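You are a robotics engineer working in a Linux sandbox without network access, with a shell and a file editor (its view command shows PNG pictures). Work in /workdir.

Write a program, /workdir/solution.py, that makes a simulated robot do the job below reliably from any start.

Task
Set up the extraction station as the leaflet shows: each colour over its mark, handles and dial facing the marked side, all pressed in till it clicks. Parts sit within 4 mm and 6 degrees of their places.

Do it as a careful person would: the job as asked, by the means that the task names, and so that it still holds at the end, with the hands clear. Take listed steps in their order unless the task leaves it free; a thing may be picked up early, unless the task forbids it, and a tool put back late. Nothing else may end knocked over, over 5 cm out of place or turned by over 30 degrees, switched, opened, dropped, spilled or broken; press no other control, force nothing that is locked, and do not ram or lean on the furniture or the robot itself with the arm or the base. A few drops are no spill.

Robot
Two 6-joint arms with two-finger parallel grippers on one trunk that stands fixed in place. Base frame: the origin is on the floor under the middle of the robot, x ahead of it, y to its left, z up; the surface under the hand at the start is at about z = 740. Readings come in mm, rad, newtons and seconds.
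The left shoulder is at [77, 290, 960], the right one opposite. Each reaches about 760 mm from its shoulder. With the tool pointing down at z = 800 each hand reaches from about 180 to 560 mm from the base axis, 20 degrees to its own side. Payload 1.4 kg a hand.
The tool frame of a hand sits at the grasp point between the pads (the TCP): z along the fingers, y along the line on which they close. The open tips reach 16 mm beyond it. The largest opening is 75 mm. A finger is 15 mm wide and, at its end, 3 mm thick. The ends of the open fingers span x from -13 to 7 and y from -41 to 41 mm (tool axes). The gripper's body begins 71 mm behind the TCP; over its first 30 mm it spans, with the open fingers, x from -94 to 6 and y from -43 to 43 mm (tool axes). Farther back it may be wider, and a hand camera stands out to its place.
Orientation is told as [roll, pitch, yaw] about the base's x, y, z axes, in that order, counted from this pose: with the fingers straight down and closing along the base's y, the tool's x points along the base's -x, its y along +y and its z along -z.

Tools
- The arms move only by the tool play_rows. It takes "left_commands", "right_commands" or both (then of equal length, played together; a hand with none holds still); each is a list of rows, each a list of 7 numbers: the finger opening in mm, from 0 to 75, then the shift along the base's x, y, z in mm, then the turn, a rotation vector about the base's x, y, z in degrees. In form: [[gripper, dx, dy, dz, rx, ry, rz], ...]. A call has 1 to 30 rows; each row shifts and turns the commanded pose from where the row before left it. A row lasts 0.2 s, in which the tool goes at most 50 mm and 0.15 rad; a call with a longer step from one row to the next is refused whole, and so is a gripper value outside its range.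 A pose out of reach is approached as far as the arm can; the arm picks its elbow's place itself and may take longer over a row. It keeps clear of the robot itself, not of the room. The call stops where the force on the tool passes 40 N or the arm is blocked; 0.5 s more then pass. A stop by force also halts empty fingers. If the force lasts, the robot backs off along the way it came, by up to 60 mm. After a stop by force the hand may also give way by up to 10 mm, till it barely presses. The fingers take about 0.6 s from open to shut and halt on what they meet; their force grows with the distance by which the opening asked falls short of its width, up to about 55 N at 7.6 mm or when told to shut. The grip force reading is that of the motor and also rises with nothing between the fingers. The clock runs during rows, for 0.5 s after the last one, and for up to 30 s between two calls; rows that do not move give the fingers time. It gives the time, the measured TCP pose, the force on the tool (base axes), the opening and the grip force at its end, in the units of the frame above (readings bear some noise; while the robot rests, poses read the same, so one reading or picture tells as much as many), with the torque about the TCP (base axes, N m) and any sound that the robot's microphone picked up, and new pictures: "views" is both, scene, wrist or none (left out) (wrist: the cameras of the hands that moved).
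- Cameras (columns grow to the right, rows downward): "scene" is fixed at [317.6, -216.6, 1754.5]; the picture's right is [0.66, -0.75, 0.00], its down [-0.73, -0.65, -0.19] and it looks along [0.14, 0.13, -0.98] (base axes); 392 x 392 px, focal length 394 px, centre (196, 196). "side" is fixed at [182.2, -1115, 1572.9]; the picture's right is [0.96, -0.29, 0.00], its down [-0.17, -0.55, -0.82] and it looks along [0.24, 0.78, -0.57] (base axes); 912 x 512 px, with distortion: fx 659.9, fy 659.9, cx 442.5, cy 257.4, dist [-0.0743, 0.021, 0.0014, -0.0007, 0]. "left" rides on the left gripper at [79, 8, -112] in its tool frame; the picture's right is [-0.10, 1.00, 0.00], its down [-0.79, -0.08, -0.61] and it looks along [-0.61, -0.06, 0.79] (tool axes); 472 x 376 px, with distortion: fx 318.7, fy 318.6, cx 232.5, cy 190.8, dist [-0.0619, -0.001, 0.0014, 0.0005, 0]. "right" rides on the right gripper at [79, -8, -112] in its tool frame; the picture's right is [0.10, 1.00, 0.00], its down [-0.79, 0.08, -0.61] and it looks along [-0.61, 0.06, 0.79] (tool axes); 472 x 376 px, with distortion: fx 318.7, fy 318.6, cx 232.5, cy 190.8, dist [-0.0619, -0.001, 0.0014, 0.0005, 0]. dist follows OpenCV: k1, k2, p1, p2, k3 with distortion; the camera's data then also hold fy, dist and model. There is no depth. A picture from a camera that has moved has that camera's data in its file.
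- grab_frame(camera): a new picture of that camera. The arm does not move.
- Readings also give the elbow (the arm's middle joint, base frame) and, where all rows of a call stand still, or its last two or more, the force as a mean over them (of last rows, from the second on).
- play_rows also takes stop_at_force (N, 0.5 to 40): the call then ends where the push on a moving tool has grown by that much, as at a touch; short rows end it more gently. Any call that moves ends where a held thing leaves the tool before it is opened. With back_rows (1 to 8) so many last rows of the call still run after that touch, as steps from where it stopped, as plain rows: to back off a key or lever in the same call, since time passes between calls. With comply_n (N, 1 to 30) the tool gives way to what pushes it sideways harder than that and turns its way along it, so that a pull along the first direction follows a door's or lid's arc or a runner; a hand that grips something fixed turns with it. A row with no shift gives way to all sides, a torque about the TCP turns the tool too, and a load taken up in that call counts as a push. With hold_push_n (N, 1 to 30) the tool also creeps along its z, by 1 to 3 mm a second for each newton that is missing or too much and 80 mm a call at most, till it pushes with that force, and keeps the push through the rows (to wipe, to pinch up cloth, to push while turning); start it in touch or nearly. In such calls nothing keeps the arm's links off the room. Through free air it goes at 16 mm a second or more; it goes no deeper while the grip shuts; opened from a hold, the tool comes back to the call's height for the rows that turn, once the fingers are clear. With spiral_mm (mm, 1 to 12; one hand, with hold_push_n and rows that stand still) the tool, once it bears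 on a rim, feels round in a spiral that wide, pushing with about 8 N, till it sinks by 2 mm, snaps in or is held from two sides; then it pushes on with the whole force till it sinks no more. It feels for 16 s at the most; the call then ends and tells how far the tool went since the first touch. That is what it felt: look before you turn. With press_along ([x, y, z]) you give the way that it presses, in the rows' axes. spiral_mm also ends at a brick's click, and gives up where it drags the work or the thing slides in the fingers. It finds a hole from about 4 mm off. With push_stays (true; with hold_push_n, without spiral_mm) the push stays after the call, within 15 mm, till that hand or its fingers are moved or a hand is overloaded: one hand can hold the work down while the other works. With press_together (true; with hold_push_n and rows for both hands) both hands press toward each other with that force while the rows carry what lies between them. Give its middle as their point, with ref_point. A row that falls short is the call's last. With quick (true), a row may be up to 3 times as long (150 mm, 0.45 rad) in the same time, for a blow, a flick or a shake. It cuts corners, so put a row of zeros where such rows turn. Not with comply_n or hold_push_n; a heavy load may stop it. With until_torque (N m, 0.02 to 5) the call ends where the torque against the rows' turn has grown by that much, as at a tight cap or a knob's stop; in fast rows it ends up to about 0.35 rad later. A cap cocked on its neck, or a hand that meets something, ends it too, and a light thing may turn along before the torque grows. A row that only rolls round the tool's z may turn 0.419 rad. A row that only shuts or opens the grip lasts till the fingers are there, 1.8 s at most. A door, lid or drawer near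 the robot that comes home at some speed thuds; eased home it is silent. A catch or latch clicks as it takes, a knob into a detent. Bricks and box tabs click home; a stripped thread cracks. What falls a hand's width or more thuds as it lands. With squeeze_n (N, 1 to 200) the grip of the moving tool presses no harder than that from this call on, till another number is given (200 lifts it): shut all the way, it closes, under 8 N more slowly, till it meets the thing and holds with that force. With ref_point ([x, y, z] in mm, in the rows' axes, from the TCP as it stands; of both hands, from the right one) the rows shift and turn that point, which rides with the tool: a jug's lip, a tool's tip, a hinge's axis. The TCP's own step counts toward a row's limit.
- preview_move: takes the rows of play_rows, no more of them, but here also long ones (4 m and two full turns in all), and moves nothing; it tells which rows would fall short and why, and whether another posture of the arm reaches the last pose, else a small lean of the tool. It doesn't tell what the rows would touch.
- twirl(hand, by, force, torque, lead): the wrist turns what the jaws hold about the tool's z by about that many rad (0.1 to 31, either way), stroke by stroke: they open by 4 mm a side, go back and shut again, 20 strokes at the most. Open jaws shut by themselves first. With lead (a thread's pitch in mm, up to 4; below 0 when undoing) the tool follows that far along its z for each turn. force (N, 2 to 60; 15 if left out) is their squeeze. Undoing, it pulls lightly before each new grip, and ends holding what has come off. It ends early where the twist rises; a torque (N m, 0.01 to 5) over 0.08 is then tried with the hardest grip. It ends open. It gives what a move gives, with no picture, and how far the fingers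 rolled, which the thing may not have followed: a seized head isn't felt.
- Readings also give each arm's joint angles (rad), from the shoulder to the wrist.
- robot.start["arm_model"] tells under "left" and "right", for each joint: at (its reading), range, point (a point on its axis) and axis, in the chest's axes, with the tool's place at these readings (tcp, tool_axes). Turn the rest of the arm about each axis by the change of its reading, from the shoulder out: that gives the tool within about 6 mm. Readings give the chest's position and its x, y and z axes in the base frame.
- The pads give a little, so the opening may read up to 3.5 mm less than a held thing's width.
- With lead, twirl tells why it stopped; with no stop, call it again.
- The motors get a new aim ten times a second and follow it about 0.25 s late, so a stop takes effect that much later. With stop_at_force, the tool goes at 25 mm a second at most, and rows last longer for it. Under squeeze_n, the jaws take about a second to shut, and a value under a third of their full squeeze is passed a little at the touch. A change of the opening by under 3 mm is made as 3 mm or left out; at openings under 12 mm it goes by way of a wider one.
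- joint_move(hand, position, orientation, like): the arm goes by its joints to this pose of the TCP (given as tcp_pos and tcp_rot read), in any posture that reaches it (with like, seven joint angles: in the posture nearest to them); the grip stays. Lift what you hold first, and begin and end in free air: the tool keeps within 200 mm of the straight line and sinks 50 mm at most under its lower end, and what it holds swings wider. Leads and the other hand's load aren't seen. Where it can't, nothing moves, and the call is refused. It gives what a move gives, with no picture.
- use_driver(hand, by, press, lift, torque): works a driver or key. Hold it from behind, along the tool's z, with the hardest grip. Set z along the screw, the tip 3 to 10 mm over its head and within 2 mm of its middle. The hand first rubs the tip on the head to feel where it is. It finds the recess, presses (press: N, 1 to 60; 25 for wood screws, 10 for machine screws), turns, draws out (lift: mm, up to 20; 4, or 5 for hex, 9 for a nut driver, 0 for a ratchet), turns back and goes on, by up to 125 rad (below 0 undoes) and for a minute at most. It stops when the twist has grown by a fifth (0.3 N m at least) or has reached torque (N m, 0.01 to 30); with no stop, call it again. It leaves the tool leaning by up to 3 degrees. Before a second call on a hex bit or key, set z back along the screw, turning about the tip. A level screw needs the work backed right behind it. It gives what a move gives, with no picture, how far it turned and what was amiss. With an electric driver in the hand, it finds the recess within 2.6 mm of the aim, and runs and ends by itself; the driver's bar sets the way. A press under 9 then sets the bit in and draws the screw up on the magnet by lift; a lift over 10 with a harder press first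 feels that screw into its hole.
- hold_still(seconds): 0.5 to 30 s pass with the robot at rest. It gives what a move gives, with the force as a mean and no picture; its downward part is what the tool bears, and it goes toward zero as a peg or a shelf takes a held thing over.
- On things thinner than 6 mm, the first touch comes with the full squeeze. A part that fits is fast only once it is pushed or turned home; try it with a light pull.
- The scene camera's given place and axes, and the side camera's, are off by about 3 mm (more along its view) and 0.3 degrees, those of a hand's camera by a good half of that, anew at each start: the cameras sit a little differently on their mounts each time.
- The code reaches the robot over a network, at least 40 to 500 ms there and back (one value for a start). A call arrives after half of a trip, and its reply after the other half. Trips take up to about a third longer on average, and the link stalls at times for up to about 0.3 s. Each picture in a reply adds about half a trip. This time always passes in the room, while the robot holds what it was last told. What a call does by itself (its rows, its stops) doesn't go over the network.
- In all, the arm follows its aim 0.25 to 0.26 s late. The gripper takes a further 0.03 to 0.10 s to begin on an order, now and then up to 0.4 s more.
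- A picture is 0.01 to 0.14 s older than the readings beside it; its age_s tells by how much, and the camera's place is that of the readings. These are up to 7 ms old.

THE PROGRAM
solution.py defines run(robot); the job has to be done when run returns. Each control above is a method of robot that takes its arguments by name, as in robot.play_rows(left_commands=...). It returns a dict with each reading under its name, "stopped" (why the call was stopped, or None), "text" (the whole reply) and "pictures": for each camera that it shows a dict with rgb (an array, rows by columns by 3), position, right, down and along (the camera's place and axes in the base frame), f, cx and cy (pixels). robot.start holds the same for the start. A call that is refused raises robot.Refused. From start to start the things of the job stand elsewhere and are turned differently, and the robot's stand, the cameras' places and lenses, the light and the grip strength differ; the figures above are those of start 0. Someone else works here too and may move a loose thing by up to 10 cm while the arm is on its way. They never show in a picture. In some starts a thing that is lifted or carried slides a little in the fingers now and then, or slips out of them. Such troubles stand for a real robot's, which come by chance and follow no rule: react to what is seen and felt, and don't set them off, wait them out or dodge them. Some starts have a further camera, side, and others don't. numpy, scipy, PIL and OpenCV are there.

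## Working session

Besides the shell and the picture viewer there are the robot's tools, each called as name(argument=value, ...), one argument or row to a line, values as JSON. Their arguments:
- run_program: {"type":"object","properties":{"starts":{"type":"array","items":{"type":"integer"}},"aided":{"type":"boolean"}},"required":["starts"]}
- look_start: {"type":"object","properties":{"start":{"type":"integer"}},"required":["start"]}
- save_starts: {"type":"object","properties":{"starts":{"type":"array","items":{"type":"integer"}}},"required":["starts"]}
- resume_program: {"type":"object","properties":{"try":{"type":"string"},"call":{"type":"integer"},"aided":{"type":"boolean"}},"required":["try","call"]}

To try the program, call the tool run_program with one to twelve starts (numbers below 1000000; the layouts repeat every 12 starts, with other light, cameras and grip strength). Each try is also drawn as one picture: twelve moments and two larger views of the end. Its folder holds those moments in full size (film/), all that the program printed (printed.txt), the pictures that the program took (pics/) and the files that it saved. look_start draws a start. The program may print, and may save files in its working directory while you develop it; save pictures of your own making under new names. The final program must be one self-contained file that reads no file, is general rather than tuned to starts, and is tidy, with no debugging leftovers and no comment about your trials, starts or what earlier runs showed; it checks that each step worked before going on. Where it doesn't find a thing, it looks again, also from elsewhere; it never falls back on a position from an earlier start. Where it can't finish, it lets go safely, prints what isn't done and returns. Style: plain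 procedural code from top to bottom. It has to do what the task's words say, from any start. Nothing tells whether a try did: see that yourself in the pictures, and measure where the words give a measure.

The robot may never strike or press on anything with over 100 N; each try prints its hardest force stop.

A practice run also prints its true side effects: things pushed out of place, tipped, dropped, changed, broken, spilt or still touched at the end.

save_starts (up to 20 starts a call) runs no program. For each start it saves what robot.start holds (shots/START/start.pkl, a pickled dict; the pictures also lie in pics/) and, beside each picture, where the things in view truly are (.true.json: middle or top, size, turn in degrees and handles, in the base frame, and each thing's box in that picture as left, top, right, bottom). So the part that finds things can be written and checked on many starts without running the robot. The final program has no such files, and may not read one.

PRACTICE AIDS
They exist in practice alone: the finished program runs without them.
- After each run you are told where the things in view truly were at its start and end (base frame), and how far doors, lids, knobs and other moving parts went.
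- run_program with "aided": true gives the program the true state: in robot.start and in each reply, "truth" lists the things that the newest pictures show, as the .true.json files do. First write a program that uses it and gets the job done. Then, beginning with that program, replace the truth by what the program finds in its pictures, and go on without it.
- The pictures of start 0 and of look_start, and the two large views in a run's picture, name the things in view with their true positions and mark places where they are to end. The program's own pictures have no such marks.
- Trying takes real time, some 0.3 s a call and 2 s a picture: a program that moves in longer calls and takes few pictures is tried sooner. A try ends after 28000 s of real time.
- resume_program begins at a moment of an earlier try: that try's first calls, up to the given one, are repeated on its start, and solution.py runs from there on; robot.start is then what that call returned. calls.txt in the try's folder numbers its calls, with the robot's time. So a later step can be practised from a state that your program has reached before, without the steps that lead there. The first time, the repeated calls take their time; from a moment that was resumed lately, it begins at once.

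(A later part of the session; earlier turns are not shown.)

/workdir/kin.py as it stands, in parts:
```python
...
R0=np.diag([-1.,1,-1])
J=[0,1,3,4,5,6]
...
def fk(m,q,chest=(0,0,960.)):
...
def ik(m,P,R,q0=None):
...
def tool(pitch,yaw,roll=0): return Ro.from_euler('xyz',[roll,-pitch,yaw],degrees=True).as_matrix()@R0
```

run_program(
  starts=[0],
  aided=true,
)

```text
start 0: the program ran to its end; ended at 61 s after 29 calls; force stops 0; side effects: none; picture: runs/003_start0/film.png
truly, at the start (base frame, mm): vacuum tank middle [514.0, -146.0, 786.0], turned -114.0 degrees; collecting rack middle [426.0, -401.0, 780.0], turned -84.0 degrees; tank top middle [576.0, -376.0, 758.0], turned -93.0 degrees; red fraction tube middle [546.0, 90.0, 789.0], turned -96.0 degrees; yellow fraction tube middle [541.0, 46.0, 789.0], turned -96.0 degrees; blue fraction tube middle [551.0, 133.0, 789.0], turned -96.0 degrees; vacuum gauge middle [589.0, 85.0, 788.0], turned -96.0 degrees; red stopcock middle [449.0, 56.0, 775.0], turned -96.0 degrees; red sorbent cartridge middle [497.0, 51.0, 777.0], turned -96.0 degrees; yellow stopcock middle [459.0, 144.0, 775.0], turned -96.0 degrees; yellow sorbent cartridge middle [502.0, 95.0, 777.0], turned -96.0 degrees; blue stopcock middle [454.0, 100.0, 775.0], turned -96.0 degrees; blue sorbent cartridge middle [507.0, 138.0, 777.0], turned -96.0 degrees; knurled ring nut middle [440.0, 219.0, 765.0], turned -90.0 degrees; stator middle [430.0, 297.0, 751.0], turned -90.0 degrees; cartridge stand middle [524.0, 92.0, 753.0], turned -96.0 degrees
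truly, at the end (base frame, mm): vacuum tank middle [514.0, -146.0, 786.0], turned -114.0 degrees; collecting rack middle [426.0, -401.0, 780.0], turned -84.0 degrees; tank top middle [576.0, -376.0, 758.0], turned -93.0 degrees; red fraction tube middle [546.0, 90.0, 789.0], turned -96.0 degrees; yellow fraction tube middle [541.0, 46.0, 789.0], turned -96.0 degrees; blue fraction tube middle [551.0, 133.0, 789.0], turned -96.0 degrees; vacuum gauge middle [589.0, 85.0, 788.0], turned -96.0 degrees; red stopcock middle [449.0, 56.0, 775.0], turned -96.0 degrees; red sorbent cartridge middle [497.0, 51.0, 777.0], turned -96.0 degrees; yellow stopcock middle [459.0, 144.0, 775.0], turned -96.0 degrees; yellow sorbent cartridge middle [502.0, 95.0, 777.0], turned -96.0 degrees; blue stopcock middle [454.0, 100.0, 775.0], turned -96.0 degrees; blue sorbent cartridge middle [507.0, 138.0, 777.0], turned -96.0 degrees; stator middle [430.0, 297.0, 751.0], turned -90.0 degrees; knurled ring nut middle [440.0, 219.0, 765.0], turned -90.0 degrees; trap column middle [508.0, 270.0, 747.0], turned -90.0 degrees
.1] [  0.1 -35.3  -5.7] None [1.7, -1.7, -0.6] False
left [440, 100, 860] 30 -6 -> [436.1, 100.8, 855.9] [  0.3 -29.9  -5.9] None [-1.4, 1.2, -2.3] False
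left [530, 90, 860] 30 -6 -> [532.2, 88.9, 869.6] [ -0.3 -31.   -5.7] None [-4.9, 2.6, -0.6] False
left [500, 170, 870] 20 -60 -> [500.1, 170.5, 863.8] [ -0.3 -19.2 -60.1] None [-4.8, 1.1, -0.6] False
left [500, 200, 850] 30 -80 -> [502.4, 199.2, 850.1] [ -0.1 -30.1 -79.7] None [3.5, -1.2, -0.6] False
left [480, 200, 900] 0 -40 -> [478.9, 201.7, 905.4] [ -0.5  -1.1 -40.5] None [-6.2, 2.6, -1.7] False
left [330, 330, 1000] 0 0 -> [334.4, 327.8, 995.3] [ 0.1  0.6 -0.4] None [3.6, -0.7, 2.1] False
right [450, -120, 920] 0 0 -> [448.3, -118.1, 922.4] [ 0.4 -0.4 -0.1] None [-7.1, -2.9, -1.7] False
right [500, -140, 880] 0 -24 -> [500.0, -140.8, 881.4] [  0.    0.1 -23.2] None [-8.5, -2.5, -1.0] False
right [440, -110, 830] 20 -24 -> [439.2, -113.2, 823.2] [ -0.7 -18.9 -24.1] None [2.3, 1.6, -0.9] False
right [430, -110, 800] 35 -24 -> [430.7, -109.1, 799.3] [  0.1 -34.8 -24.3] None [4.3, 3.1, -0.8] False
right [430, -200, 880] 20 0 -> [429.4, -198.4, 878.0] [  0.3 -20.4  -0.4] None [2.4, 2.7, -1.9] False
right [470, -250, 850] 10 20 -> [471.3, -249.5, 858.4] [ -0.4 -11.1  20. ] None [-6.4, -1.5, -0.9] False
right [470, -260, 860] 20 60 -> [471.9, -259.7, 853.6] [  1.  -19.2  59.6] None [4.1, 0.2, -0.2] False
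right [400, -400, 900] 0 0 -> [399.2, -398.4, 902.0] [-0.1 -0.5  1.4] None [-3.1, 1.4, -0.8] False
right [420, -400, 850] 0 6 -> [415.7, -402.3, 854.3] [0.1 0.3 4.3] None [-4.0, 0.9, 0.6] False
right [380, -400, 830] 25 6 -> [383.2, -398.3, 824.5] [ -0.5 -24.2   6.6] None [3.5, -1.5, -0.4] False
right [370, -400, 790] 40 6 -> [374.4, -402.2, 795.8] [ -0.5 -41.1   6.1] None [1.4, 0.2, 2.0] False
right [400, -400, 900] 20 0 -> [394.4, -400.1, 897.5] [  0.7 -20.5   0.3] None [-4.9, -0.5, -0.6] False
right [540, -376, 870] 10 0 -> [543.4, -377.1, 874.3] [ -0.2 -10.    0.2] None [-9.1, 0.9, -1.0] False
right [570, -376, 840] 20 0 -> [566.9, -376.8, 828.4] [ -0.5 -18.3  -0.1] None [8.4, -2.5, -0.5] False
right [540, -300, 880] 10 -70 -> [543.6, -299.2, 892.0] [  0.9 -11.  -70.1] None [-8.4, 0.3, -2.2] False
right [570, -280, 800] 35 -80 -> [568.9, -278.9, 798.9] [ -0.1 -34.5 -80.2] None [-7.3, -2.0, 1.0] False
right [540, -300, 900] 10 -70 -> [538.6, -299.2, 886.5] [ -1.5 -10.7 -70.1] None [-1.7, -0.1, -2.0] False
right [330, -330, 1000] 0 0 -> [334.0, -331.3, 1007.6] [ 0.8  0.4 -0.3] None [3.4, 0.6, 1.6] False
```

```bash
cd /workdir; cat > mont.py <<'E'
import sys,glob
from PIL import Image,ImageDraw
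def mont(fs,out,cols=4,s=1,rot=True):
    ims=[Image.open(f).convert('RGB') for f in fs]
    w,h=int(472*s),int(376*s)
    W=Image.new('RGB',(cols*w,((len(ims)+cols-1)//cols)*h))
    for j,(f,im) in enumerate(zip(fs,ims)):
        if rot and ('left' in f or 'right' in f): im=im.rotate(180)
        im=im.resize((w,h),Image.LANCZOS)
        ImageDraw.Draw(im).text((3,3),f.split('/')[-1],fill=(255,255,0))
        W.paste(im,((j%cols)*w,(j//cols)*h))
    W.save(out)
if __name__=='__main__':
    mont(sys.argv[4:],sys.argv[1],int(sys.argv[2]),float(sys.argv[3]))
E
ls runs/003_start0/pics/*.png | tr '\n' ' '; python3 mont.py v/a.png 3 1.3 $(ls runs/003_start0/pics/*left.png | sed -n 2,10p);  python3 mont.py v/b.png 3 1.3 $(ls runs/003_start0/pics/*right.png | sed -n 2,10p); python3 mont.py v/c.png 3 1.3 $(ls runs/003_start0/pics/*right.png | sed -n 11,19p)
```

```text
runs/003_start0/pics/000_left.png runs/003_start0/pics/000_right.png runs/003_start0/pics/000_scene.png runs/003_start0/pics/000_side.png runs/003_start0/pics/001_left.png runs/003_start0/pics/002_left.png runs/003_start0/pics/003_left.png runs/003_start0/pics/004_left.png runs/003_start0/pics/006_left.png runs/003_start0/pics/007_left.png runs/003_start0/pics/008_left.png runs/003_start0/pics/010_left.png runs/003_start0/pics/011_left.png runs/003_start0/pics/012_left.png runs/003_start0/pics/015_right.png runs/003_start0/pics/016_right.png runs/003_start0/pics/018_right.png runs/003_start0/pics/019_right.png runs/003_start0/pics/020_right.png runs/003_start0/pics/022_right.png runs/003_start0/pics/023_right.png runs/003_start0/pics/024_right.png runs/003_start0/pics/026_right.png runs/003_start0/pics/027_right.png runs/003_start0/pics/028_right.png runs/003_start0/pics/030_right.png runs/003_start0/pics/031_right.png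 runs/003_start0/pics/032_right.png runs/003_start0/pics/034_right.png runs/003_start0/pics/035_right.png runs/003_start0/pics/037_right.png runs/003_start0/pics/038_right.png runs/003_start0/pics/038_scene.png 
```

View /workdir/v/a.png

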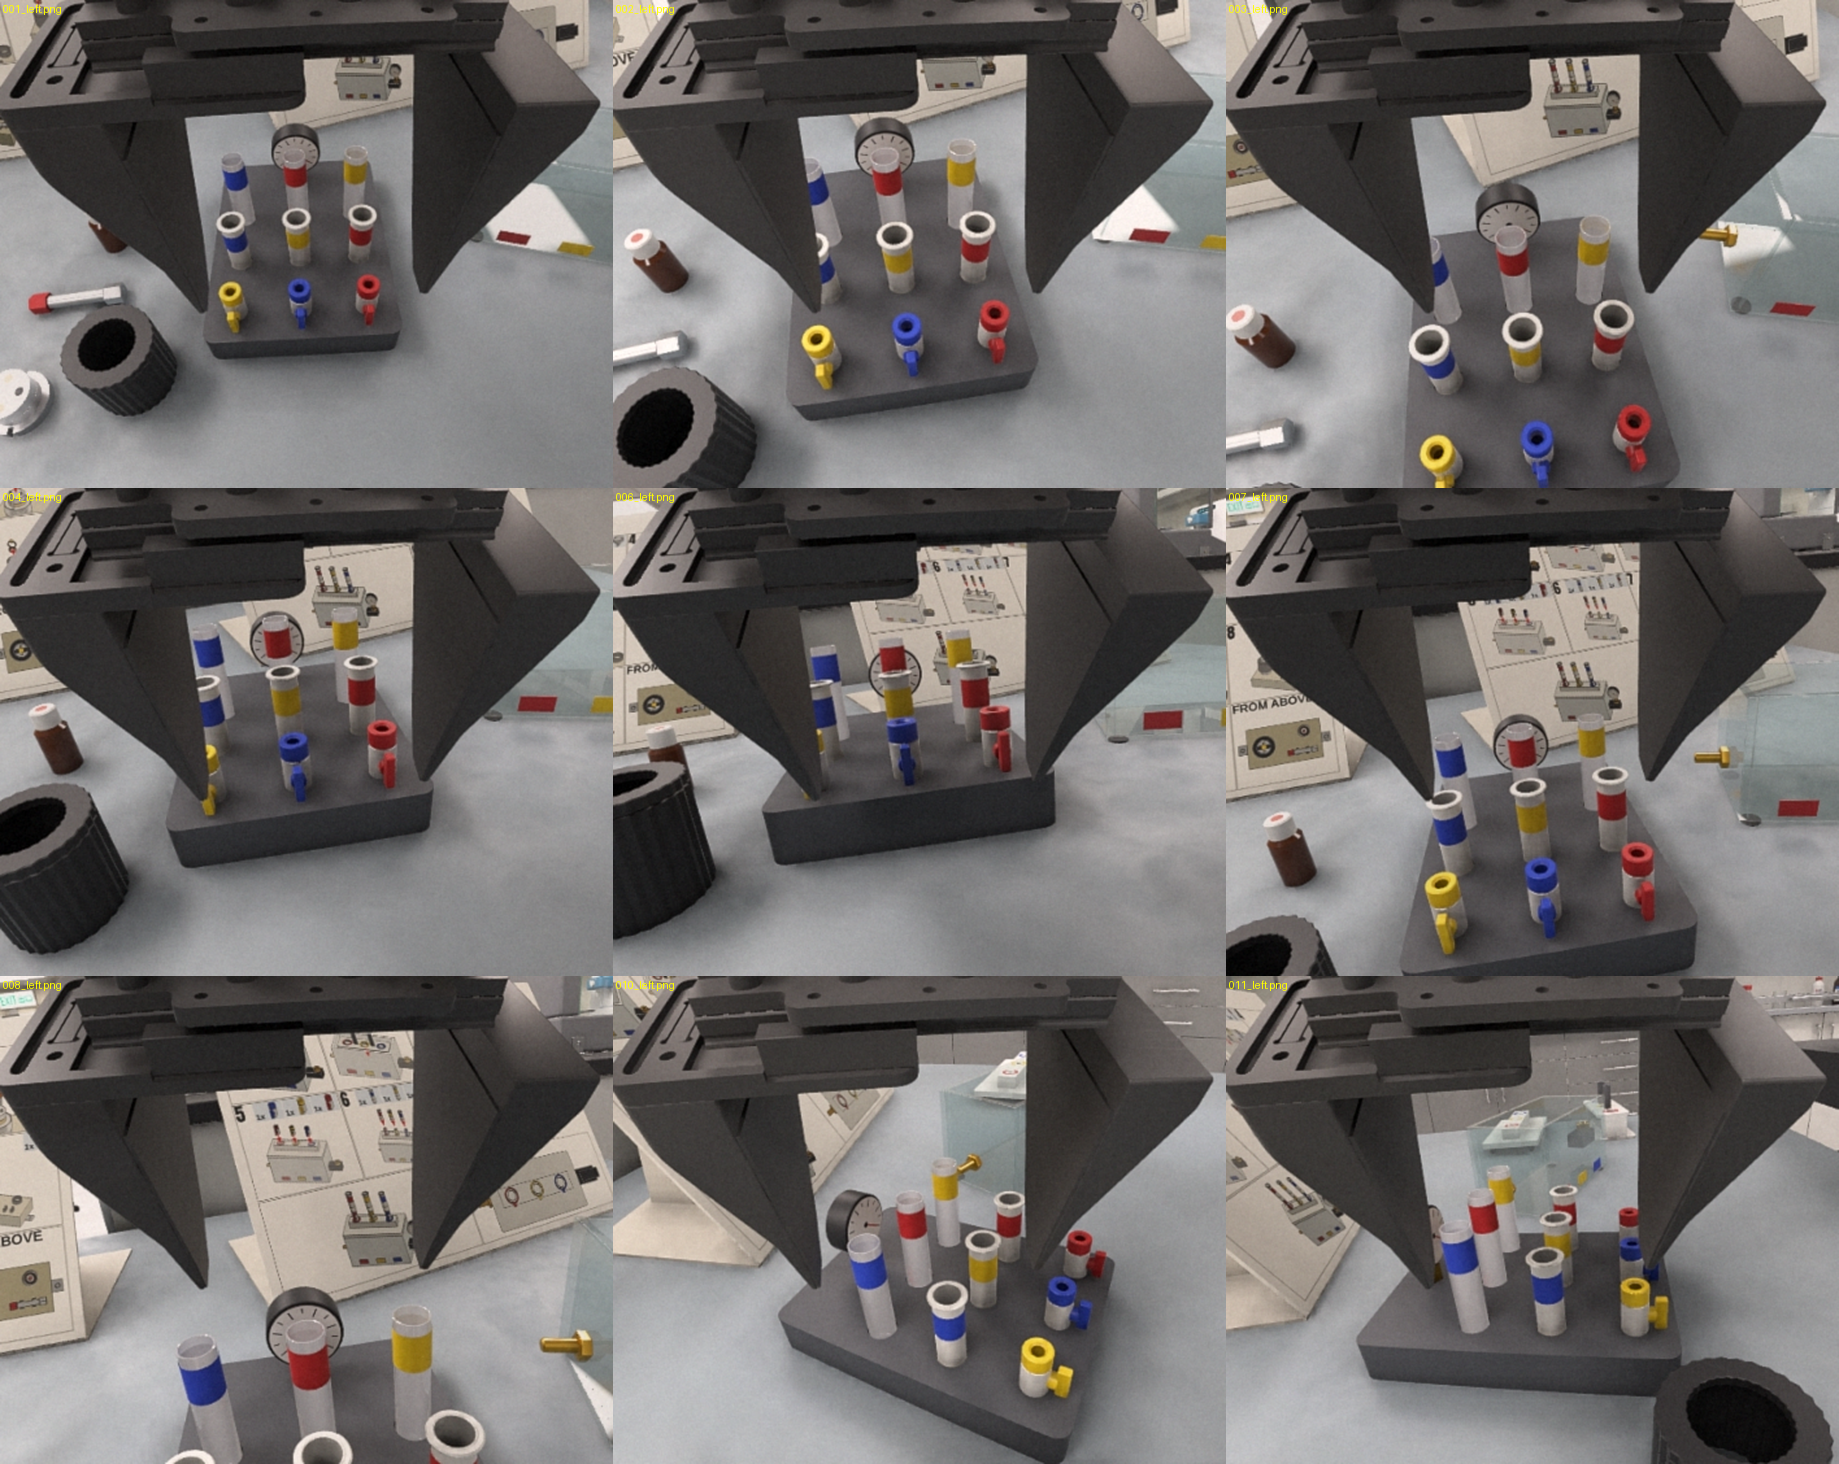

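View /workdir/v/b.png

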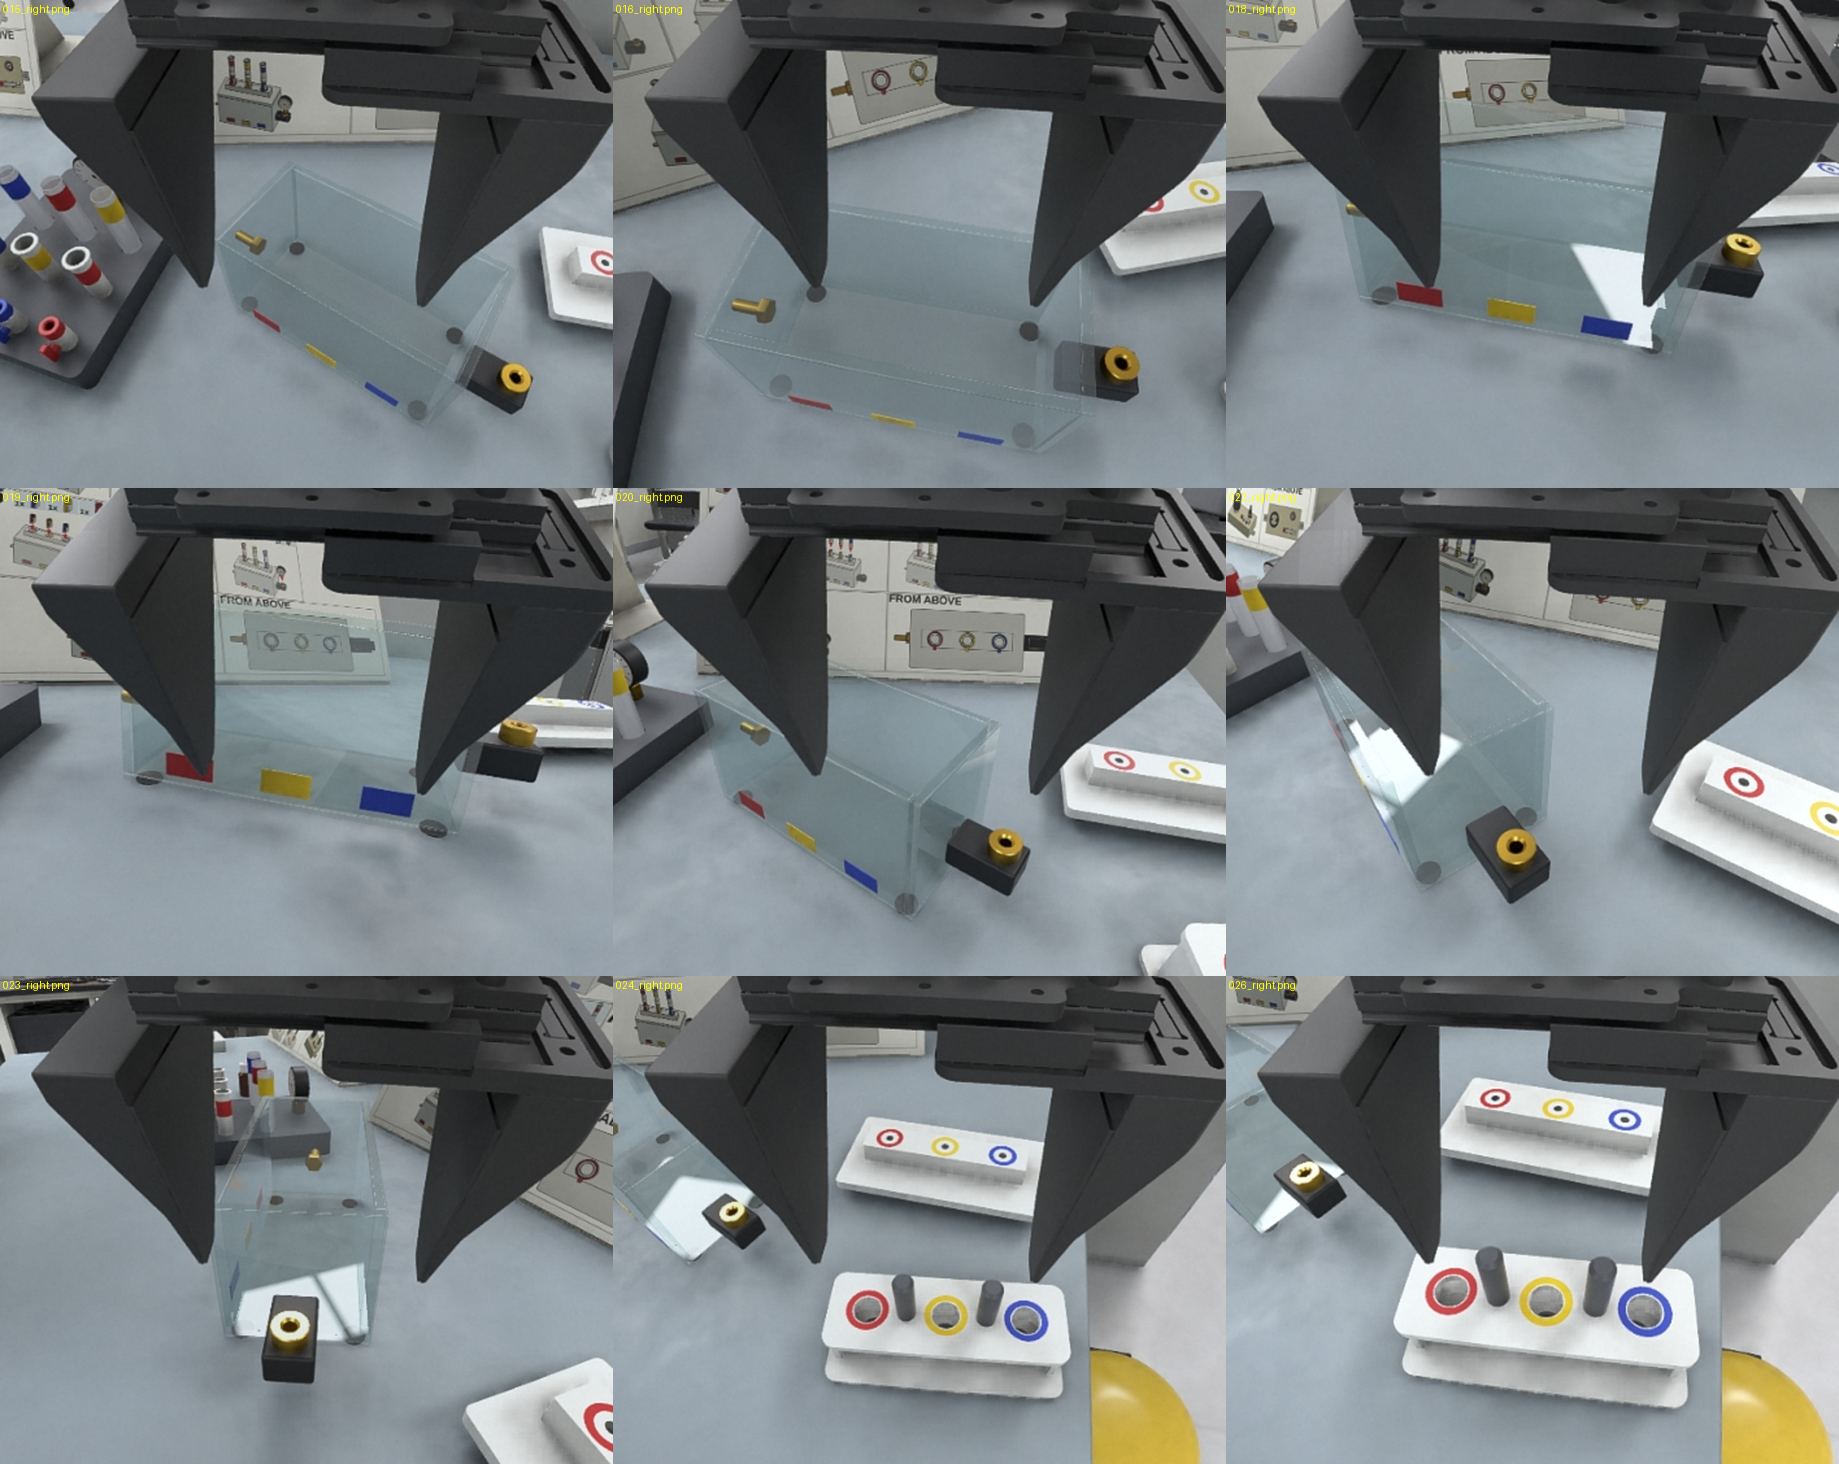

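View /workdir/v/c.png

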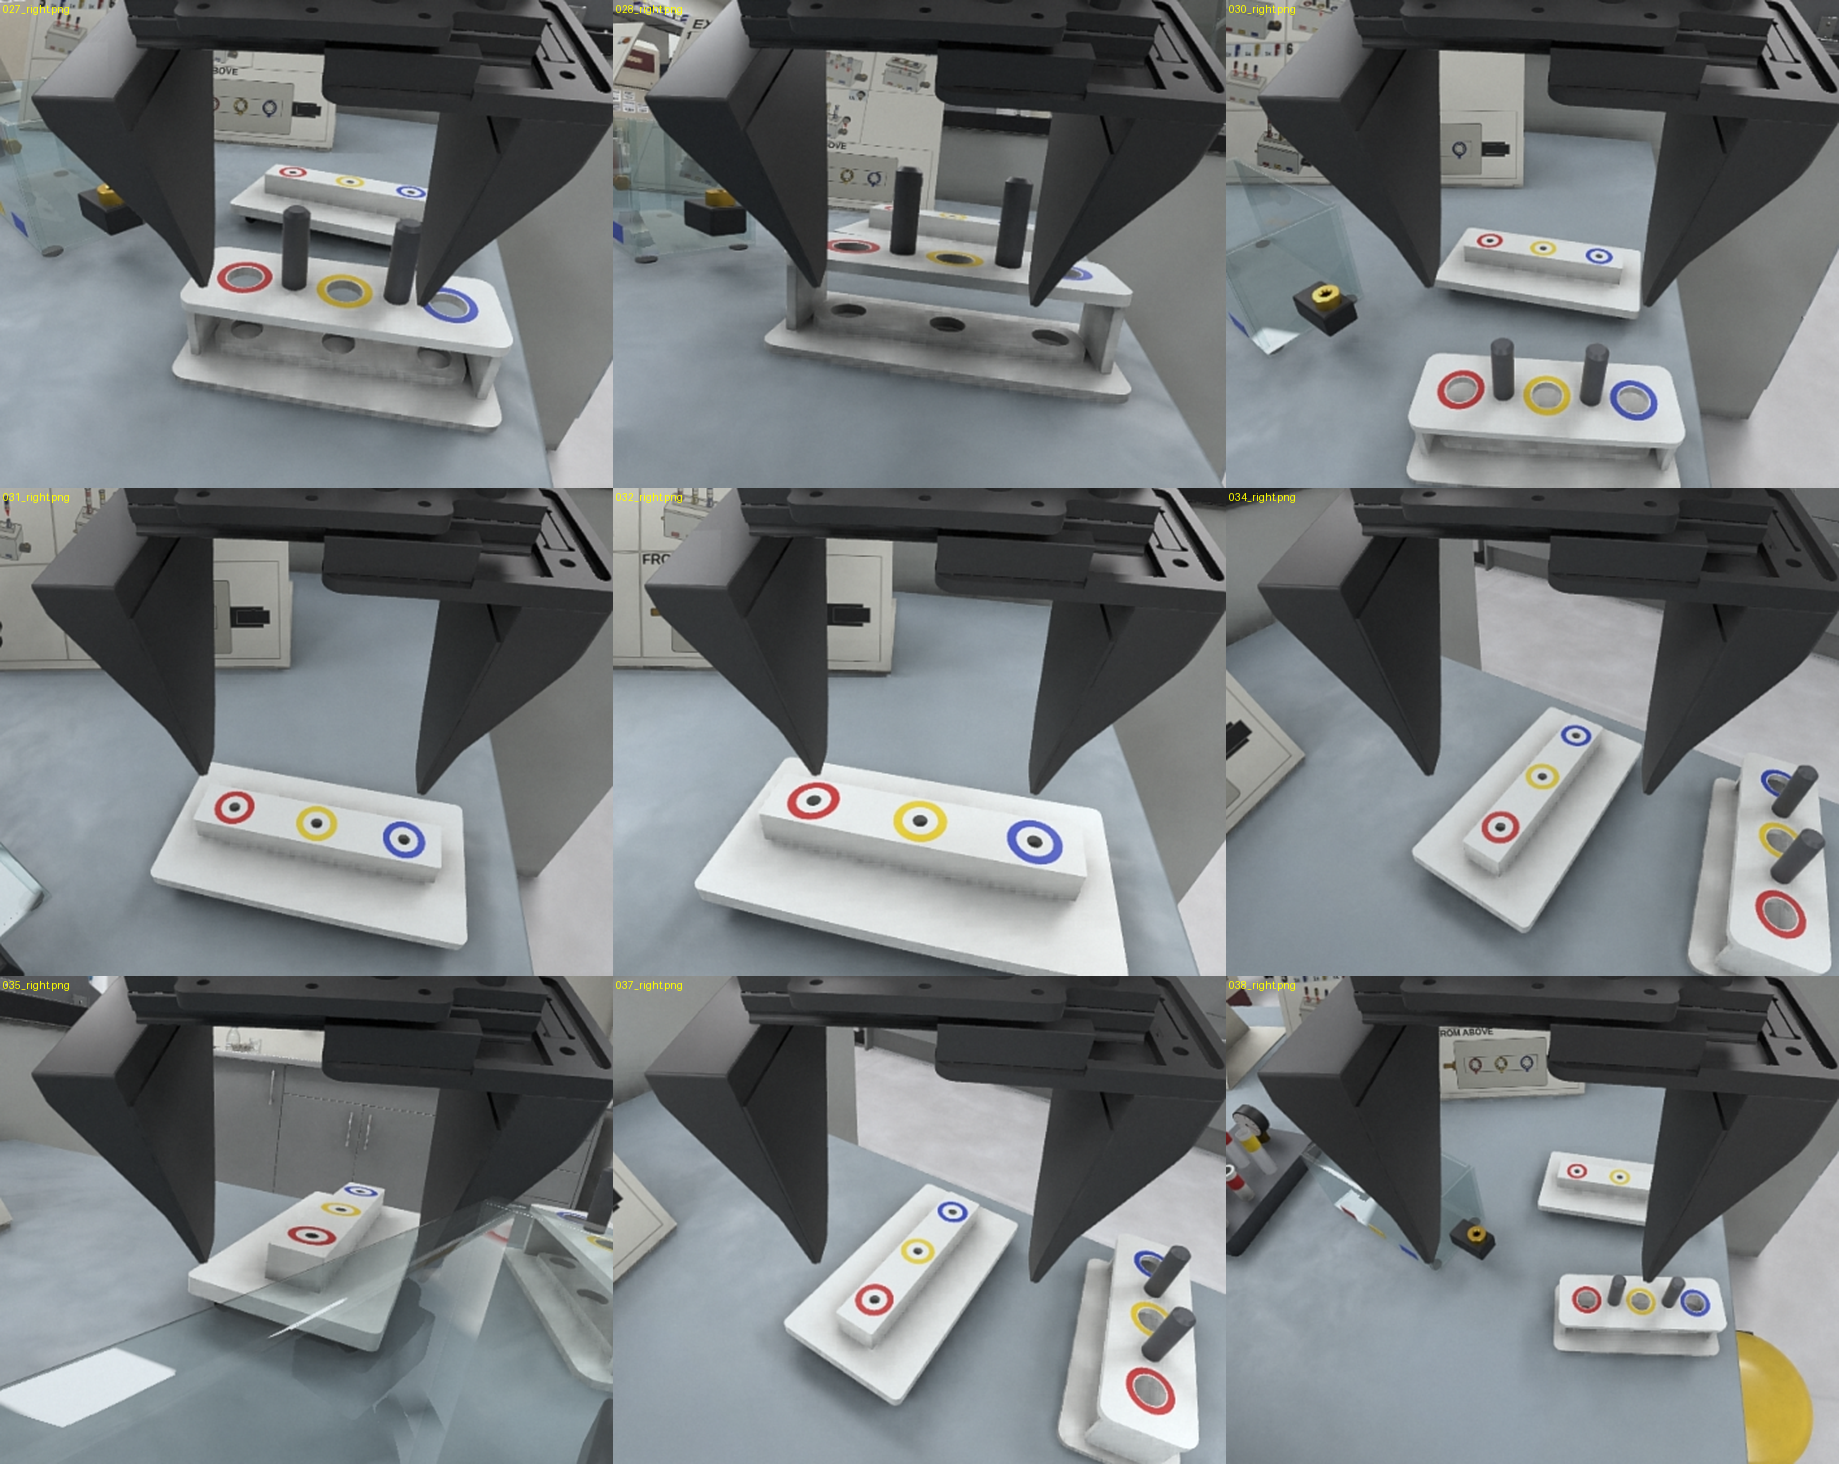

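```bash
cd /workdir; cat > an1.py <<'E'
from kin import *
import re
np.set_printoptions(precision=3,suppress=True,linewidth=200)
d=pickle.load(open('shots/0/start.pkl','rb'))
L=pickle.load(open('runs/003_start0/log.pkl','rb'))
T=[l for l in open('runs/003_start0/printed.txt') if '->' in l]
prev=d;cmd={}
for h in ['left','right']:
    cmd[h]=[np.array(d[h+'_tcp_pos']),Ro.from_euler('xyz',d[h+'_tcp_rot']).as_matrix()]
for r,l in zip(L,T):
    h=r['hand'];m=d['arm_model'][h]
    a=re.match(r'\w+ (\[.*?\]) (\S+) (\S+)',l);p=np.array(eval(a[1]));pitch=float(a[2]);yaw=float(a[3])
    Rb=Ro.from_euler('xyz',[0,-pitch,yaw],degrees=True).as_matrix()
    cmd[h][0]=cmd[h][0]+p-prev[h+'_tcp_pos']
    cmd[h][1]=Rb@Ro.from_euler('xyz',prev[h+'_tcp_rot']).as_matrix().T@cmd[h][1]
    q=np.array(r[h+'_joint angles'])
    qc,e=ik(m,cmd[h][0],cmd[h][1]@R0,q)
    _,_,Jm,_=fk(m,q)
    tau=Jm.T@np.r_[np.array(r[h+'_ft_force'])/1000,r[h+'_wrist_torque']]
    print(h[0],'dq',(q-prev[h+'_joint angles'])[J].round(2),'err',((qc-q)[J]*1000).round(0),'tau',tau.round(2))
    prev=r
E
python3 an1.py
```

```text
l dq [-0.03  0.43 -0.28 -0.15  0.   -0.03] err [-5. 14. -9. -9.  4. -3.] tau [ 0.33  0.84  1.67  1.19 -0.12 -0.07]
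l dq [-0.03  0.22 -0.23 -0.    0.   -0.12] err [ -4.  18. -20.   2.   3.  -5.] tau [-0.    1.11  2.61  2.25 -0.02 -0.13]
l dq [-0.04  0.31 -0.61  0.3   0.   -0.04] err [ -8.  40. -71.   5.   4. -13.] tau [ 0.45  0.94  1.41  1.55 -0.19 -0.04]
l dq [ 0.12 -0.69  1.43 -1.05  0.14  0.09] err [ -8.  10. -39.  19.   7.  -5.] tau [-0.36  0.11 -0.79 -0.69  0.08 -0.  ]
l dq [ 0.06 -0.06  0.34 -0.52  0.15  0.02] err [-12.   6. -27.  11.  -4. -11.] tau [ 0.31 -0.13 -0.76 -0.43 -0.2   0.02]
l dq [-0.07 -0.02 -0.33  0.42 -0.07 -0.04] err [-14.  17. -55.  25. -10. -17.] tau [-0.18  1.07  1.27  0.54  0.06 -0.04]
l dq [-0.08  0.29 -0.51  0.18 -0.04 -0.08] err [-11.  45. -72.  33. -13. -15.] tau [-0.28  0.76  1.77  1.28  0.12 -0.02]
l dq [-0.18 -0.02 -0.    0.3  -0.41 -1.06] err [ -7.  32. -70.  34.  -5.  -8.] tau [0.11 0.7  1.6  1.17 0.01 0.17]
l dq [-0.14 -0.01  0.09 -0.02 -0.26 -0.46] err [ -6.  21. -54.  32.  -6. -13.] tau [ 0.14 -0.09 -0.94 -0.8   0.02 -0.1 ]
l dq [ 0.14  0.15 -0.49  0.5   0.48  0.78] err [   1.   67. -113.   56.   15.    2.] tau [-0.46  1.04  1.9   1.52  0.07  0.07]
l dq [-0.36 -0.64  0.6   0.06  0.02  0.35] err [  2.  21. -41.  20.   8.   8.] tau [ 0.34 -0.44 -1.25 -0.78 -0.15 -0.02]
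r dq [-0.12  0.6  -0.53 -0.07  0.   -0.11] err [ -3.  18. -22.  13.   4.  -5.] tau [ 0.16  0.96  1.98  1.75  0.03 -0.13]
r dq [-0.11  0.23 -0.27  0.05  0.    0.29] err [ -2.  25. -33.  16.   3.  10.] tau [ 0.28  1.08  1.98  2.03  0.03 -0.28]
r dq [ 0.2  -0.45  1.02 -0.78  0.27  0.19] err [ 5. -5. -1. -6.  8.  9.] tau [ 0.23  0.07 -0.67 -0.58 -0.14  0.05]
r dq [ 0.11 -0.07  0.29 -0.37  0.24  0.05] err [  5.  -9.   6. -11.  12.   2.] tau [ 0.37 -0.48 -1.78 -1.12 -0.17  0.14]
r dq [-0.32 -0.22 -0.08  0.3  -0.41 -0.66] err [-4. -9. -8.  6. -1. -3.] tau [ 0.68  0.43 -0.5  -0.67 -0.29  0.18]
r dq [-0.15  0.27 -0.34  0.22 -0.13 -0.48] err [ -6.  15. -15.  10. -10.  -6.] tau [-0.31  0.97  2.26  1.55  0.13  0.05]
r dq [-0.06 -0.05  0.1  -0.04 -0.25 -0.73] err [ -4. -13.   5.   3.  -3. -10.] tau [-0.12 -0.37 -1.32 -1.01  0.07 -0.12]
r dq [-0.32 -0.06 -0.1   0.33  0.28  0.68] err [ -6.   5. -13.  12.   3.  10.] tau [ 0.23  0.44  1.12  0.76 -0.12  0.01]
r dq [ 0.01  0.13  0.   -0.11  0.   -0.04] err [  6.  15. -14.  -5.   4.  -9.] tau [-0.11  0.27  1.24  1.06 -0.01  0.07]
r dq [-0.08 -0.38  0.71 -0.73 -0.17 -0.09] err [ -9. -11.   3.  -6.  -8. -11.] tau [-0.17 -0.33 -1.32 -0.82  0.14 -0.07]
r dq [-0.1  -0.03  0.35 -0.58 -0.17 -0.01] err [ -8.   5.  10.  -8.  -9. -11.] tau [ 0.15 -0.78 -0.98 -0.45 -0.09  0.04]
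r dq [ 0.12 -0.02 -0.63  0.96  0.21  0.12] err [  7.  16. -17.  11.  13.   8.] tau [-0.63  0.45  1.59  1.09  0.27 -0.03]
r dq [ 0.16  0.79 -1.16  0.54  0.1   0.14] err [ 3.  8.  3. -1.  6. 10.] tau [-0.24  1.17  2.3   2.15  0.08  0.01]
r dq [ 0.   -0.05  0.29 -0.38 -0.02  0.01] err [  1. -16.   4.  -2.  -7.   7.] tau [-0.63 -0.86 -2.34 -2.05  0.26 -0.12]
r dq [ 0.13 -0.03 -0.22  0.48  0.21  1.33] err [ 4.  1. 18. -8.  3.  8.] tau [ 0.17  1.56  2.48  2.04 -0.06 -0.35]
r dq [ 0.18  0.21  0.02 -0.15  0.43  0.36] err [ 3. 12. -5.  1.  8.  7.] tau [-0.87  0.77  1.89  1.81  0.13 -0.35]
r dq [-0.17 -0.18 -0.05  0.19 -0.42 -0.35] err [ -5. -19.  -4.   4. -12. -11.] tau [-0.07  0.97  0.82  0.34  0.07 -0.04]
r dq [-0.09 -0.74  0.68  0.11 -0.2  -1.3 ] err [ -2. -13.   7.   6.  -8.  -8.] tau [ 0.25 -0.29 -1.06 -0.76 -0.13  0.05]
```

```bash
cd /workdir; cat > hdr.py <<'E'
import numpy as np, pickle
from scipy.spatial.transform import Rotation as Ro
E
sed -n '3,$p' kin.py >> hdr.py
cat hdr.py > solution.py; cat >> solution.py <<'E'
def run(robot):
    S={'r':robot.start}; log=[]; M=robot.start['arm_model']; cmd={}
    def jm(h,p,R):
        r=robot.joint_move(hand=h,position=list(map(float,p)),orientation=list(map(float,Ro.from_matrix(R@R0).as_euler('xyz'))))
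        S['r']=r;cmd[h]=[np.array(p,float),R]; log.append((h,'jm',cmd[h][0].copy(),R.copy(),r)); return r
    def to(h,p,R,g=75,tag='',step=30,**kw):
        d=np.array(p)-cmd[h][0];w=Ro.from_matrix(R@cmd[h][1].T).as_rotvec()
        n=int(max(1,np.ceil(np.linalg.norm(d)/step),np.ceil(np.linalg.norm(w)/0.11)))
        rows=[[g,*(d/n),*np.degrees(w/n)]]*n
        r=robot.play_rows(**{h+'_commands':[list(map(float,x)) for x in rows]},**kw)
        S['r']=r;cmd[h]=[np.array(p,float),R]; log.append((h,tag,cmd[h][0].copy(),R.copy(),{k:v for k,v in r.items() if k!='pictures'})); return r
    h='right';m=M[h]
    for p,R in [([450,-150,900],tool(20,0))]:
        jm(h,p,R)
        q0,_=ik(m,np.array(p,float),R)
        for j in J:
            for a in [0.04,0.035,0.03,0.025,0.02,0.015,0.01,0.005,0,-0.005,-0.01,-0.02,-0.04,-0.03,-0.02,-0.01,-0.005,0,0.005,0.01,0.02,0]:
                q=q0.copy();q[j]+=a
                P,Rr,_,_=fk(m,q)
                to(h,P,Rr,tag=('j',j,a))
    r=robot.hold_still(seconds=3);print(r['text'])
    to(h,[525,-137,880],tool(15,-24),g=0)
    to(h,[525,-137,795],tool(15,-24),g=0,step=10)
    for k in range(8):
        r=to(h,[525-20*(k+1),-137,795],tool(15,-24),g=0,step=5,tag='drag')
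        print(r['right_tcp_pos'],r['right_ft_force'],r['stopped'])
        if r['stopped']: break
    to(h,cmd[h][0]+[20,0,0],tool(15,-24),g=0,step=10)
    to(h,cmd[h][0]+[0,0,150],tool(15,-24),g=0,step=10,views='both')
    pickle.dump(log,open('log.pkl','wb'))
E
```

```text
(no output)
```

run_program(
  starts=[0],
  aided=true,
)

```text
start 0: the program ran to its end; ended at 132 s after 146 calls; force stops 0; side effects: none; picture: runs/004_start0/film.png
truly, at the start (base frame, mm): vacuum tank middle [514.0, -146.0, 786.0], turned -114.0 degrees; collecting rack middle [426.0, -401.0, 780.0], turned -84.0 degrees; tank top middle [576.0, -376.0, 758.0], turned -93.0 degrees; red fraction tube middle [546.0, 90.0, 789.0], turned -96.0 degrees; yellow fraction tube middle [541.0, 46.0, 789.0], turned -96.0 degrees; blue fraction tube middle [551.0, 133.0, 789.0], turned -96.0 degrees; vacuum gauge middle [589.0, 85.0, 788.0], turned -96.0 degrees; red stopcock middle [449.0, 56.0, 775.0], turned -96.0 degrees; red sorbent cartridge middle [497.0, 51.0, 777.0], turned -96.0 degrees; yellow stopcock middle [459.0, 144.0, 775.0], turned -96.0 degrees; yellow sorbent cartridge middle [502.0, 95.0, 777.0], turned -96.0 degrees; blue stopcock middle [454.0, 100.0, 775.0], turned -96.0 degrees; blue sorbent cartridge middle [507.0, 138.0, 777.0], turned -96.0 degrees; knurled ring nut middle [440.0, 219.0, 765.0], turned -90.0 degrees; stator middle [430.0, 297.0, 751.0], turned -90.0 degrees; cartridge stand middle [524.0, 92.0, 753.0], turned -96.0 degrees
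truly, at the end (base frame, mm): vacuum tank middle [614.0, -143.0, 786.0], turned -112.0 degrees; collecting rack middle [426.0, -401.0, 780.0], turned -84.0 degrees; tank top middle [576.0, -376.0, 758.0], turned -93.0 degrees; red fraction tube middle [546.0, 90.0, 789.0], turned -96.0 degrees; yellow fraction tube middle [541.0, 46.0, 789.0], turned -96.0 degrees; blue fraction tube middle [551.0, 133.0, 789.0], turned -96.0 degrees; vacuum gauge middle [589.0, 85.0, 788.0], turned -96.0 degrees; red stopcock middle [449.0, 56.0, 775.0], turned -96.0 degrees; red sorbent cartridge middle [497.0, 51.0, 777.0], turned -96.0 degrees; yellow stopcock middle [459.0, 144.0, 775.0], turned -96.0 degrees; yellow sorbent cartridge middle [502.0, 95.0, 777.0], turned -96.0 degrees; blue stopcock middle [454.0, 100.0, 775.0], turned -96.0 degrees; blue sorbent cartridge middle [507.0, 138.0, 777.0], turned -96.0 degrees; knurled ring nut middle [440.0, 219.0, 765.0], turned -90.0 degrees; stator middle [430.0, 297.0, 751.0], turned -90.0 degrees; cartridge stand middle [524.0, 92.0, 753.0], turned -96.0 degrees
time_s: 111.5
left_tcp_pos: [302.1, 138.1, 989.9]
left_tcp_rot: [-0.007, 0.001, -0.005]
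left_ft_force: [-0.5, 0.1, 0.1]
left_mean force: [0.09, -0.12, -0.2]
left_wrist_torque: [-0.02, 0.0, -0.01]
left_width: 75.1
left_grip_force: 0.0
left_joint angles: [0.511, 0.216, 0.0, 1.545, 1.379, 1.564, 0.508]
left_elbow: [127.0, 262.1, 1218.1]
right_tcp_pos: [449.2, -148.7, 899.0]
right_tcp_rot: [0.003, -0.347, -0.007]
right_ft_force: [0.8, 0.4, -0.5]
right_mean force: [0.12, 0.06, -0.4]
right_wrist_torque: [0.05, -0.04, -0.01]
right_width: 75.1
right_grip_force: 0.1
right_joint angles: [0.384, 0.447, 0.0, 1.595, 0.775, 1.698, 0.37]
right_elbow: [183.8, -250.1, 1198.0]
chest position: [0.2, 0.1, 960.1]
chest axes: [[1.0, 0.0, 0.0], [0.0, 1.0, 0.0], [0.0, 0.0, 1.0]]
[504.4, -137.0, 791.5] [5.9, 2.1, -1.0] None
[483.8, -138.2, 790.1] [7.7, 3.1, -1.9] None
[463.8, -137.6, 790.5] [5.2, 1.4, -1.2] None
[443.6, -137.6, 791.2] [4.3, 1.4, -0.7] None
[423.6, -137.3, 791.4] [4.7, 2.0, -0.7] None
[403.8, -138.1, 792.1] [4.2, 1.7, -1.6] None
[384.0, -137.6, 792.8] [3.9, 2.2, -1.5] None
[364.6, -137.5, 792.0] [3.7, 0.9, -2.3] None
```

```bash
cd /workdir; cat > an2.py <<'E'
from kin import *
import sys
np.set_printoptions(precision=3,suppress=True,linewidth=200)
d=pickle.load(open('shots/0/start.pkl','rb'))
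L=pickle.load(open(sys.argv[1]+'/log.pkl','rb'))
m=d['arm_model']['right']
q0,_=ik(m,L[0][2],L[0][3])
print(q0, (np.array(L[0][4]['right_joint angles'])-q0)*1000)
for j in J:
    print(j,' '.join('%d:%d'%(t[2]*1000,round(1000*(r['right_joint angles'][j]-q0[j]))) for h,t,p,R,r in L if t[0]=='j' and t[1]==j))
    o=[]
    for h,t,p,R,r in L:
        if t and t[0]=='j' and t[1]==j:
            _,_,Jm,_=fk(m,r['right_joint angles'])
            tau=Jm.T@np.r_[np.array(r[h+'_ft_force'])/1000,r[h+'_wrist_torque']]
            o.append(tau[J.index(j)])
    print('   ',np.round(o,2))
E
sed -i 's/if t\[0\]==.j. and t\[1\]==j))/if t and t[0]=="j" and t[1]==j))/' an2.py; python3 an2.py $(ls -d runs/*|tail -1)
```

```text
[0.381 0.446 0.    1.592 0.778 1.698 0.36 ] [  4.983  -8.091   0.    -14.001  11.444  -3.308  14.937]
0 40:34 35:33 30:31 25:27 20:26 15:19 10:13 5:10 0:3 -5:-1 -10:-6 -20:-16 -40:-35 -30:-32 -20:-25 -10:-14 -5:-11 0:-6 5:3 10:5 20:15 0:6
    [-0.31 -0.15 -0.33  0.15  0.34 -0.33  0.82  0.23 -0.01  0.54  0.11  0.18  0.32 -0.07 -0.39  0.01  0.08 -0.32  0.28 -0.23 -0.15  0.26]
1 40:32 35:32 30:32 25:32 20:30 15:30 10:25 5:22 0:15 -5:13 -10:6 -20:-1 -40:-24 -30:-24 -20:-22 -10:-20 -5:-20 0:-13 5:-10 10:-3 20:4 0:3
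    [ 0.08 -0.35 -0.37 -0.02 -0.49 -0.26 -0.74  0.16 -0.46 -0.32  0.3   0.17 -0.02 -0.82  0.02  0.06 -0.55 -0.24 -0.41  0.12 -0.53  0.46]
3 40:35 35:35 30:33 25:33 20:33 15:22 10:22 5:17 0:12 -5:5 -10:-4 -20:-5 -40:-32 -30:-32 -20:-26 -10:-12 -5:-2 0:-2 5:3 10:8 20:21 0:10
    [-1.31 -0.21  0.48  1.28  0.49  1.29  1.55  2.06  0.68 -0.32  1.92  1.15 -0.87 -0.89 -1.37 -0.62 -0.93 -1.04 -0.45 -1.04 -1.42  1.56]
4 40:32 35:32 30:32 25:28 20:28 15:23 10:18 5:16 0:11 -5:-1 -10:-7 -20:-12 -40:-28 -30:-29 -20:-28 -10:-22 -5:-15 0:-5 5:-5 10:4 20:9 0:2
    [-0.41  0.89  0.29  0.19  0.77  0.69  0.77  0.56  0.37  0.82  0.16  0.86  1.22 -0.55 -0.72 -0.27  0.06  0.41 -1.01 -0.03 -0.57 -0.  ]
5 40:33 35:32 30:30 25:30 20:19 15:21 10:14 5:9 0:5 -5:0 -10:-2 -20:-12 -40:-35 -30:-33 -20:-28 -10:-17 -5:-17 0:-7 5:-7 10:5 20:14 0:7
    [-0.15  0.06 -0.08  0.1   0.15  0.14 -0.04 -0.04 -0.06 -0.05  0.18 -0.06 -0.18 -0.14 -0.13 -0.1  -0.09  0.02  0.03  0.06 -0.03  0.14]
6 40:33 35:33 30:33 25:29 20:29 15:27 10:17 5:15 0:15 -5:3 -10:1 -20:-7 -40:-30 -30:-28 -20:-25 -10:-14 -5:-14 0:-4 5:-4 10:7 20:15 0:10
    [ 0.03  0.03  0.01  0.03  0.07  0.07  0.14  0.06  0.06  0.08  0.02  0.04  0.09 -0.01  0.02  0.01 -0.04  0.04 -0.06 -0.06 -0.05  0.05]
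```

```bash
cd /workdir; python3 mont.py v/a.png 4 0.9 runs/004_start0/film/*.png; tail -16 runs/004_start0/calls.txt;  python3 -c "
import pickle
L=pickle.load(open('runs/004_start0/log.pkl','rb'))
for i,(h,t,p,R,r) in enumerate(L):
    if 'truth' in r and (i%20==0 or i>128): print(i,r['time_s'],[(t['centre'],t['yaw']) for t in r['truth'] if t['name']=='vacuum tank'], r['right_tcp_pos'])
"
```

```text
131 106.3 s play_rows
132 107.1 s play_rows
133 107.9 s play_rows
134 111.5 s hold_still
135 113.2 s play_rows
136 115.6 s play_rows
137 117.0 s play_rows
138 118.4 s play_rows
139 119.8 s play_rows
140 121.2 s play_rows
141 122.6 s play_rows
142 124.0 s play_rows
143 125.5 s play_rows
144 126.9 s play_rows
145 127.9 s play_rows
146 131.5 s play_rows
0 1.1 [([514.0, -146.0, 786.0], -114.0)] [450.7, -146.1, 906.9]
20 17.2 [([514.0, -146.0, 786.0], -114.0)] [449.3, -146.8, 903.9]
40 33.6 [([614.0, -143.0, 786.0], -112.0)] [450.1, -148.2, 904.5]
60 49.8 [([614.0, -143.0, 786.0], -112.0)] [453.2, -147.1, 902.4]
80 65.9 [([614.0, -143.0, 786.0], -112.0)] [454.6, -146.7, 899.3]
100 82.0 [([614.0, -143.0, 786.0], -112.0)] [448.1, -147.9, 898.6]
120 98.2 [([614.0, -143.0, 786.0], -112.0)] [449.5, -149.4, 899.0]
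129 105.5 [([614.0, -143.0, 786.0], -112.0)] [449.4, -149.2, 898.9]
130 106.3 [([614.0, -143.0, 786.0], -112.0)] [449.3, -148.8, 898.9]
131 107.1 [([614.0, -143.0, 786.0], -112.0)] [449.4, -148.7, 898.8]
132 107.9 [([614.0, -143.0, 786.0], -112.0)] [449.2, -148.7, 898.9]
133 113.2 [([614.0, -143.0, 786.0], -112.0)] [524.3, -133.3, 884.9]
134 115.6 [([614.0, -143.0, 786.0], -112.0)] [526.3, -132.4, 804.4]
135 117.0 [([614.0, -143.0, 786.0], -112.0)] [504.4, -137.0, 791.5]
136 118.4 [([614.0, -143.0, 786.0], -112.0)] [483.8, -138.2, 790.1]
137 119.8 [([614.0, -143.0, 786.0], -112.0)] [463.8, -137.6, 790.5]
138 121.2 [([614.0, -143.0, 786.0], -112.0)] [443.6, -137.6, 791.2]
139 122.6 [([614.0, -143.0, 786.0], -112.0)] [423.6, -137.3, 791.4]
140 124.0 [([614.0, -143.0, 786.0], -112.0)] [403.8, -138.1, 792.1]
141 125.5 [([614.0, -143.0, 786.0], -112.0)] [384.0, -137.6, 792.8]
142 126.9 [([614.0, -143.0, 786.0], -112.0)] [364.6, -137.5, 792.0]
143 127.9 [([614.0, -143.0, 786.0], -112.0)] [383.8, -134.2, 798.1]
144 131.5 [([614.0, -143.0, 786.0], -112.0)] [383.2, -136.1, 938.3]
```

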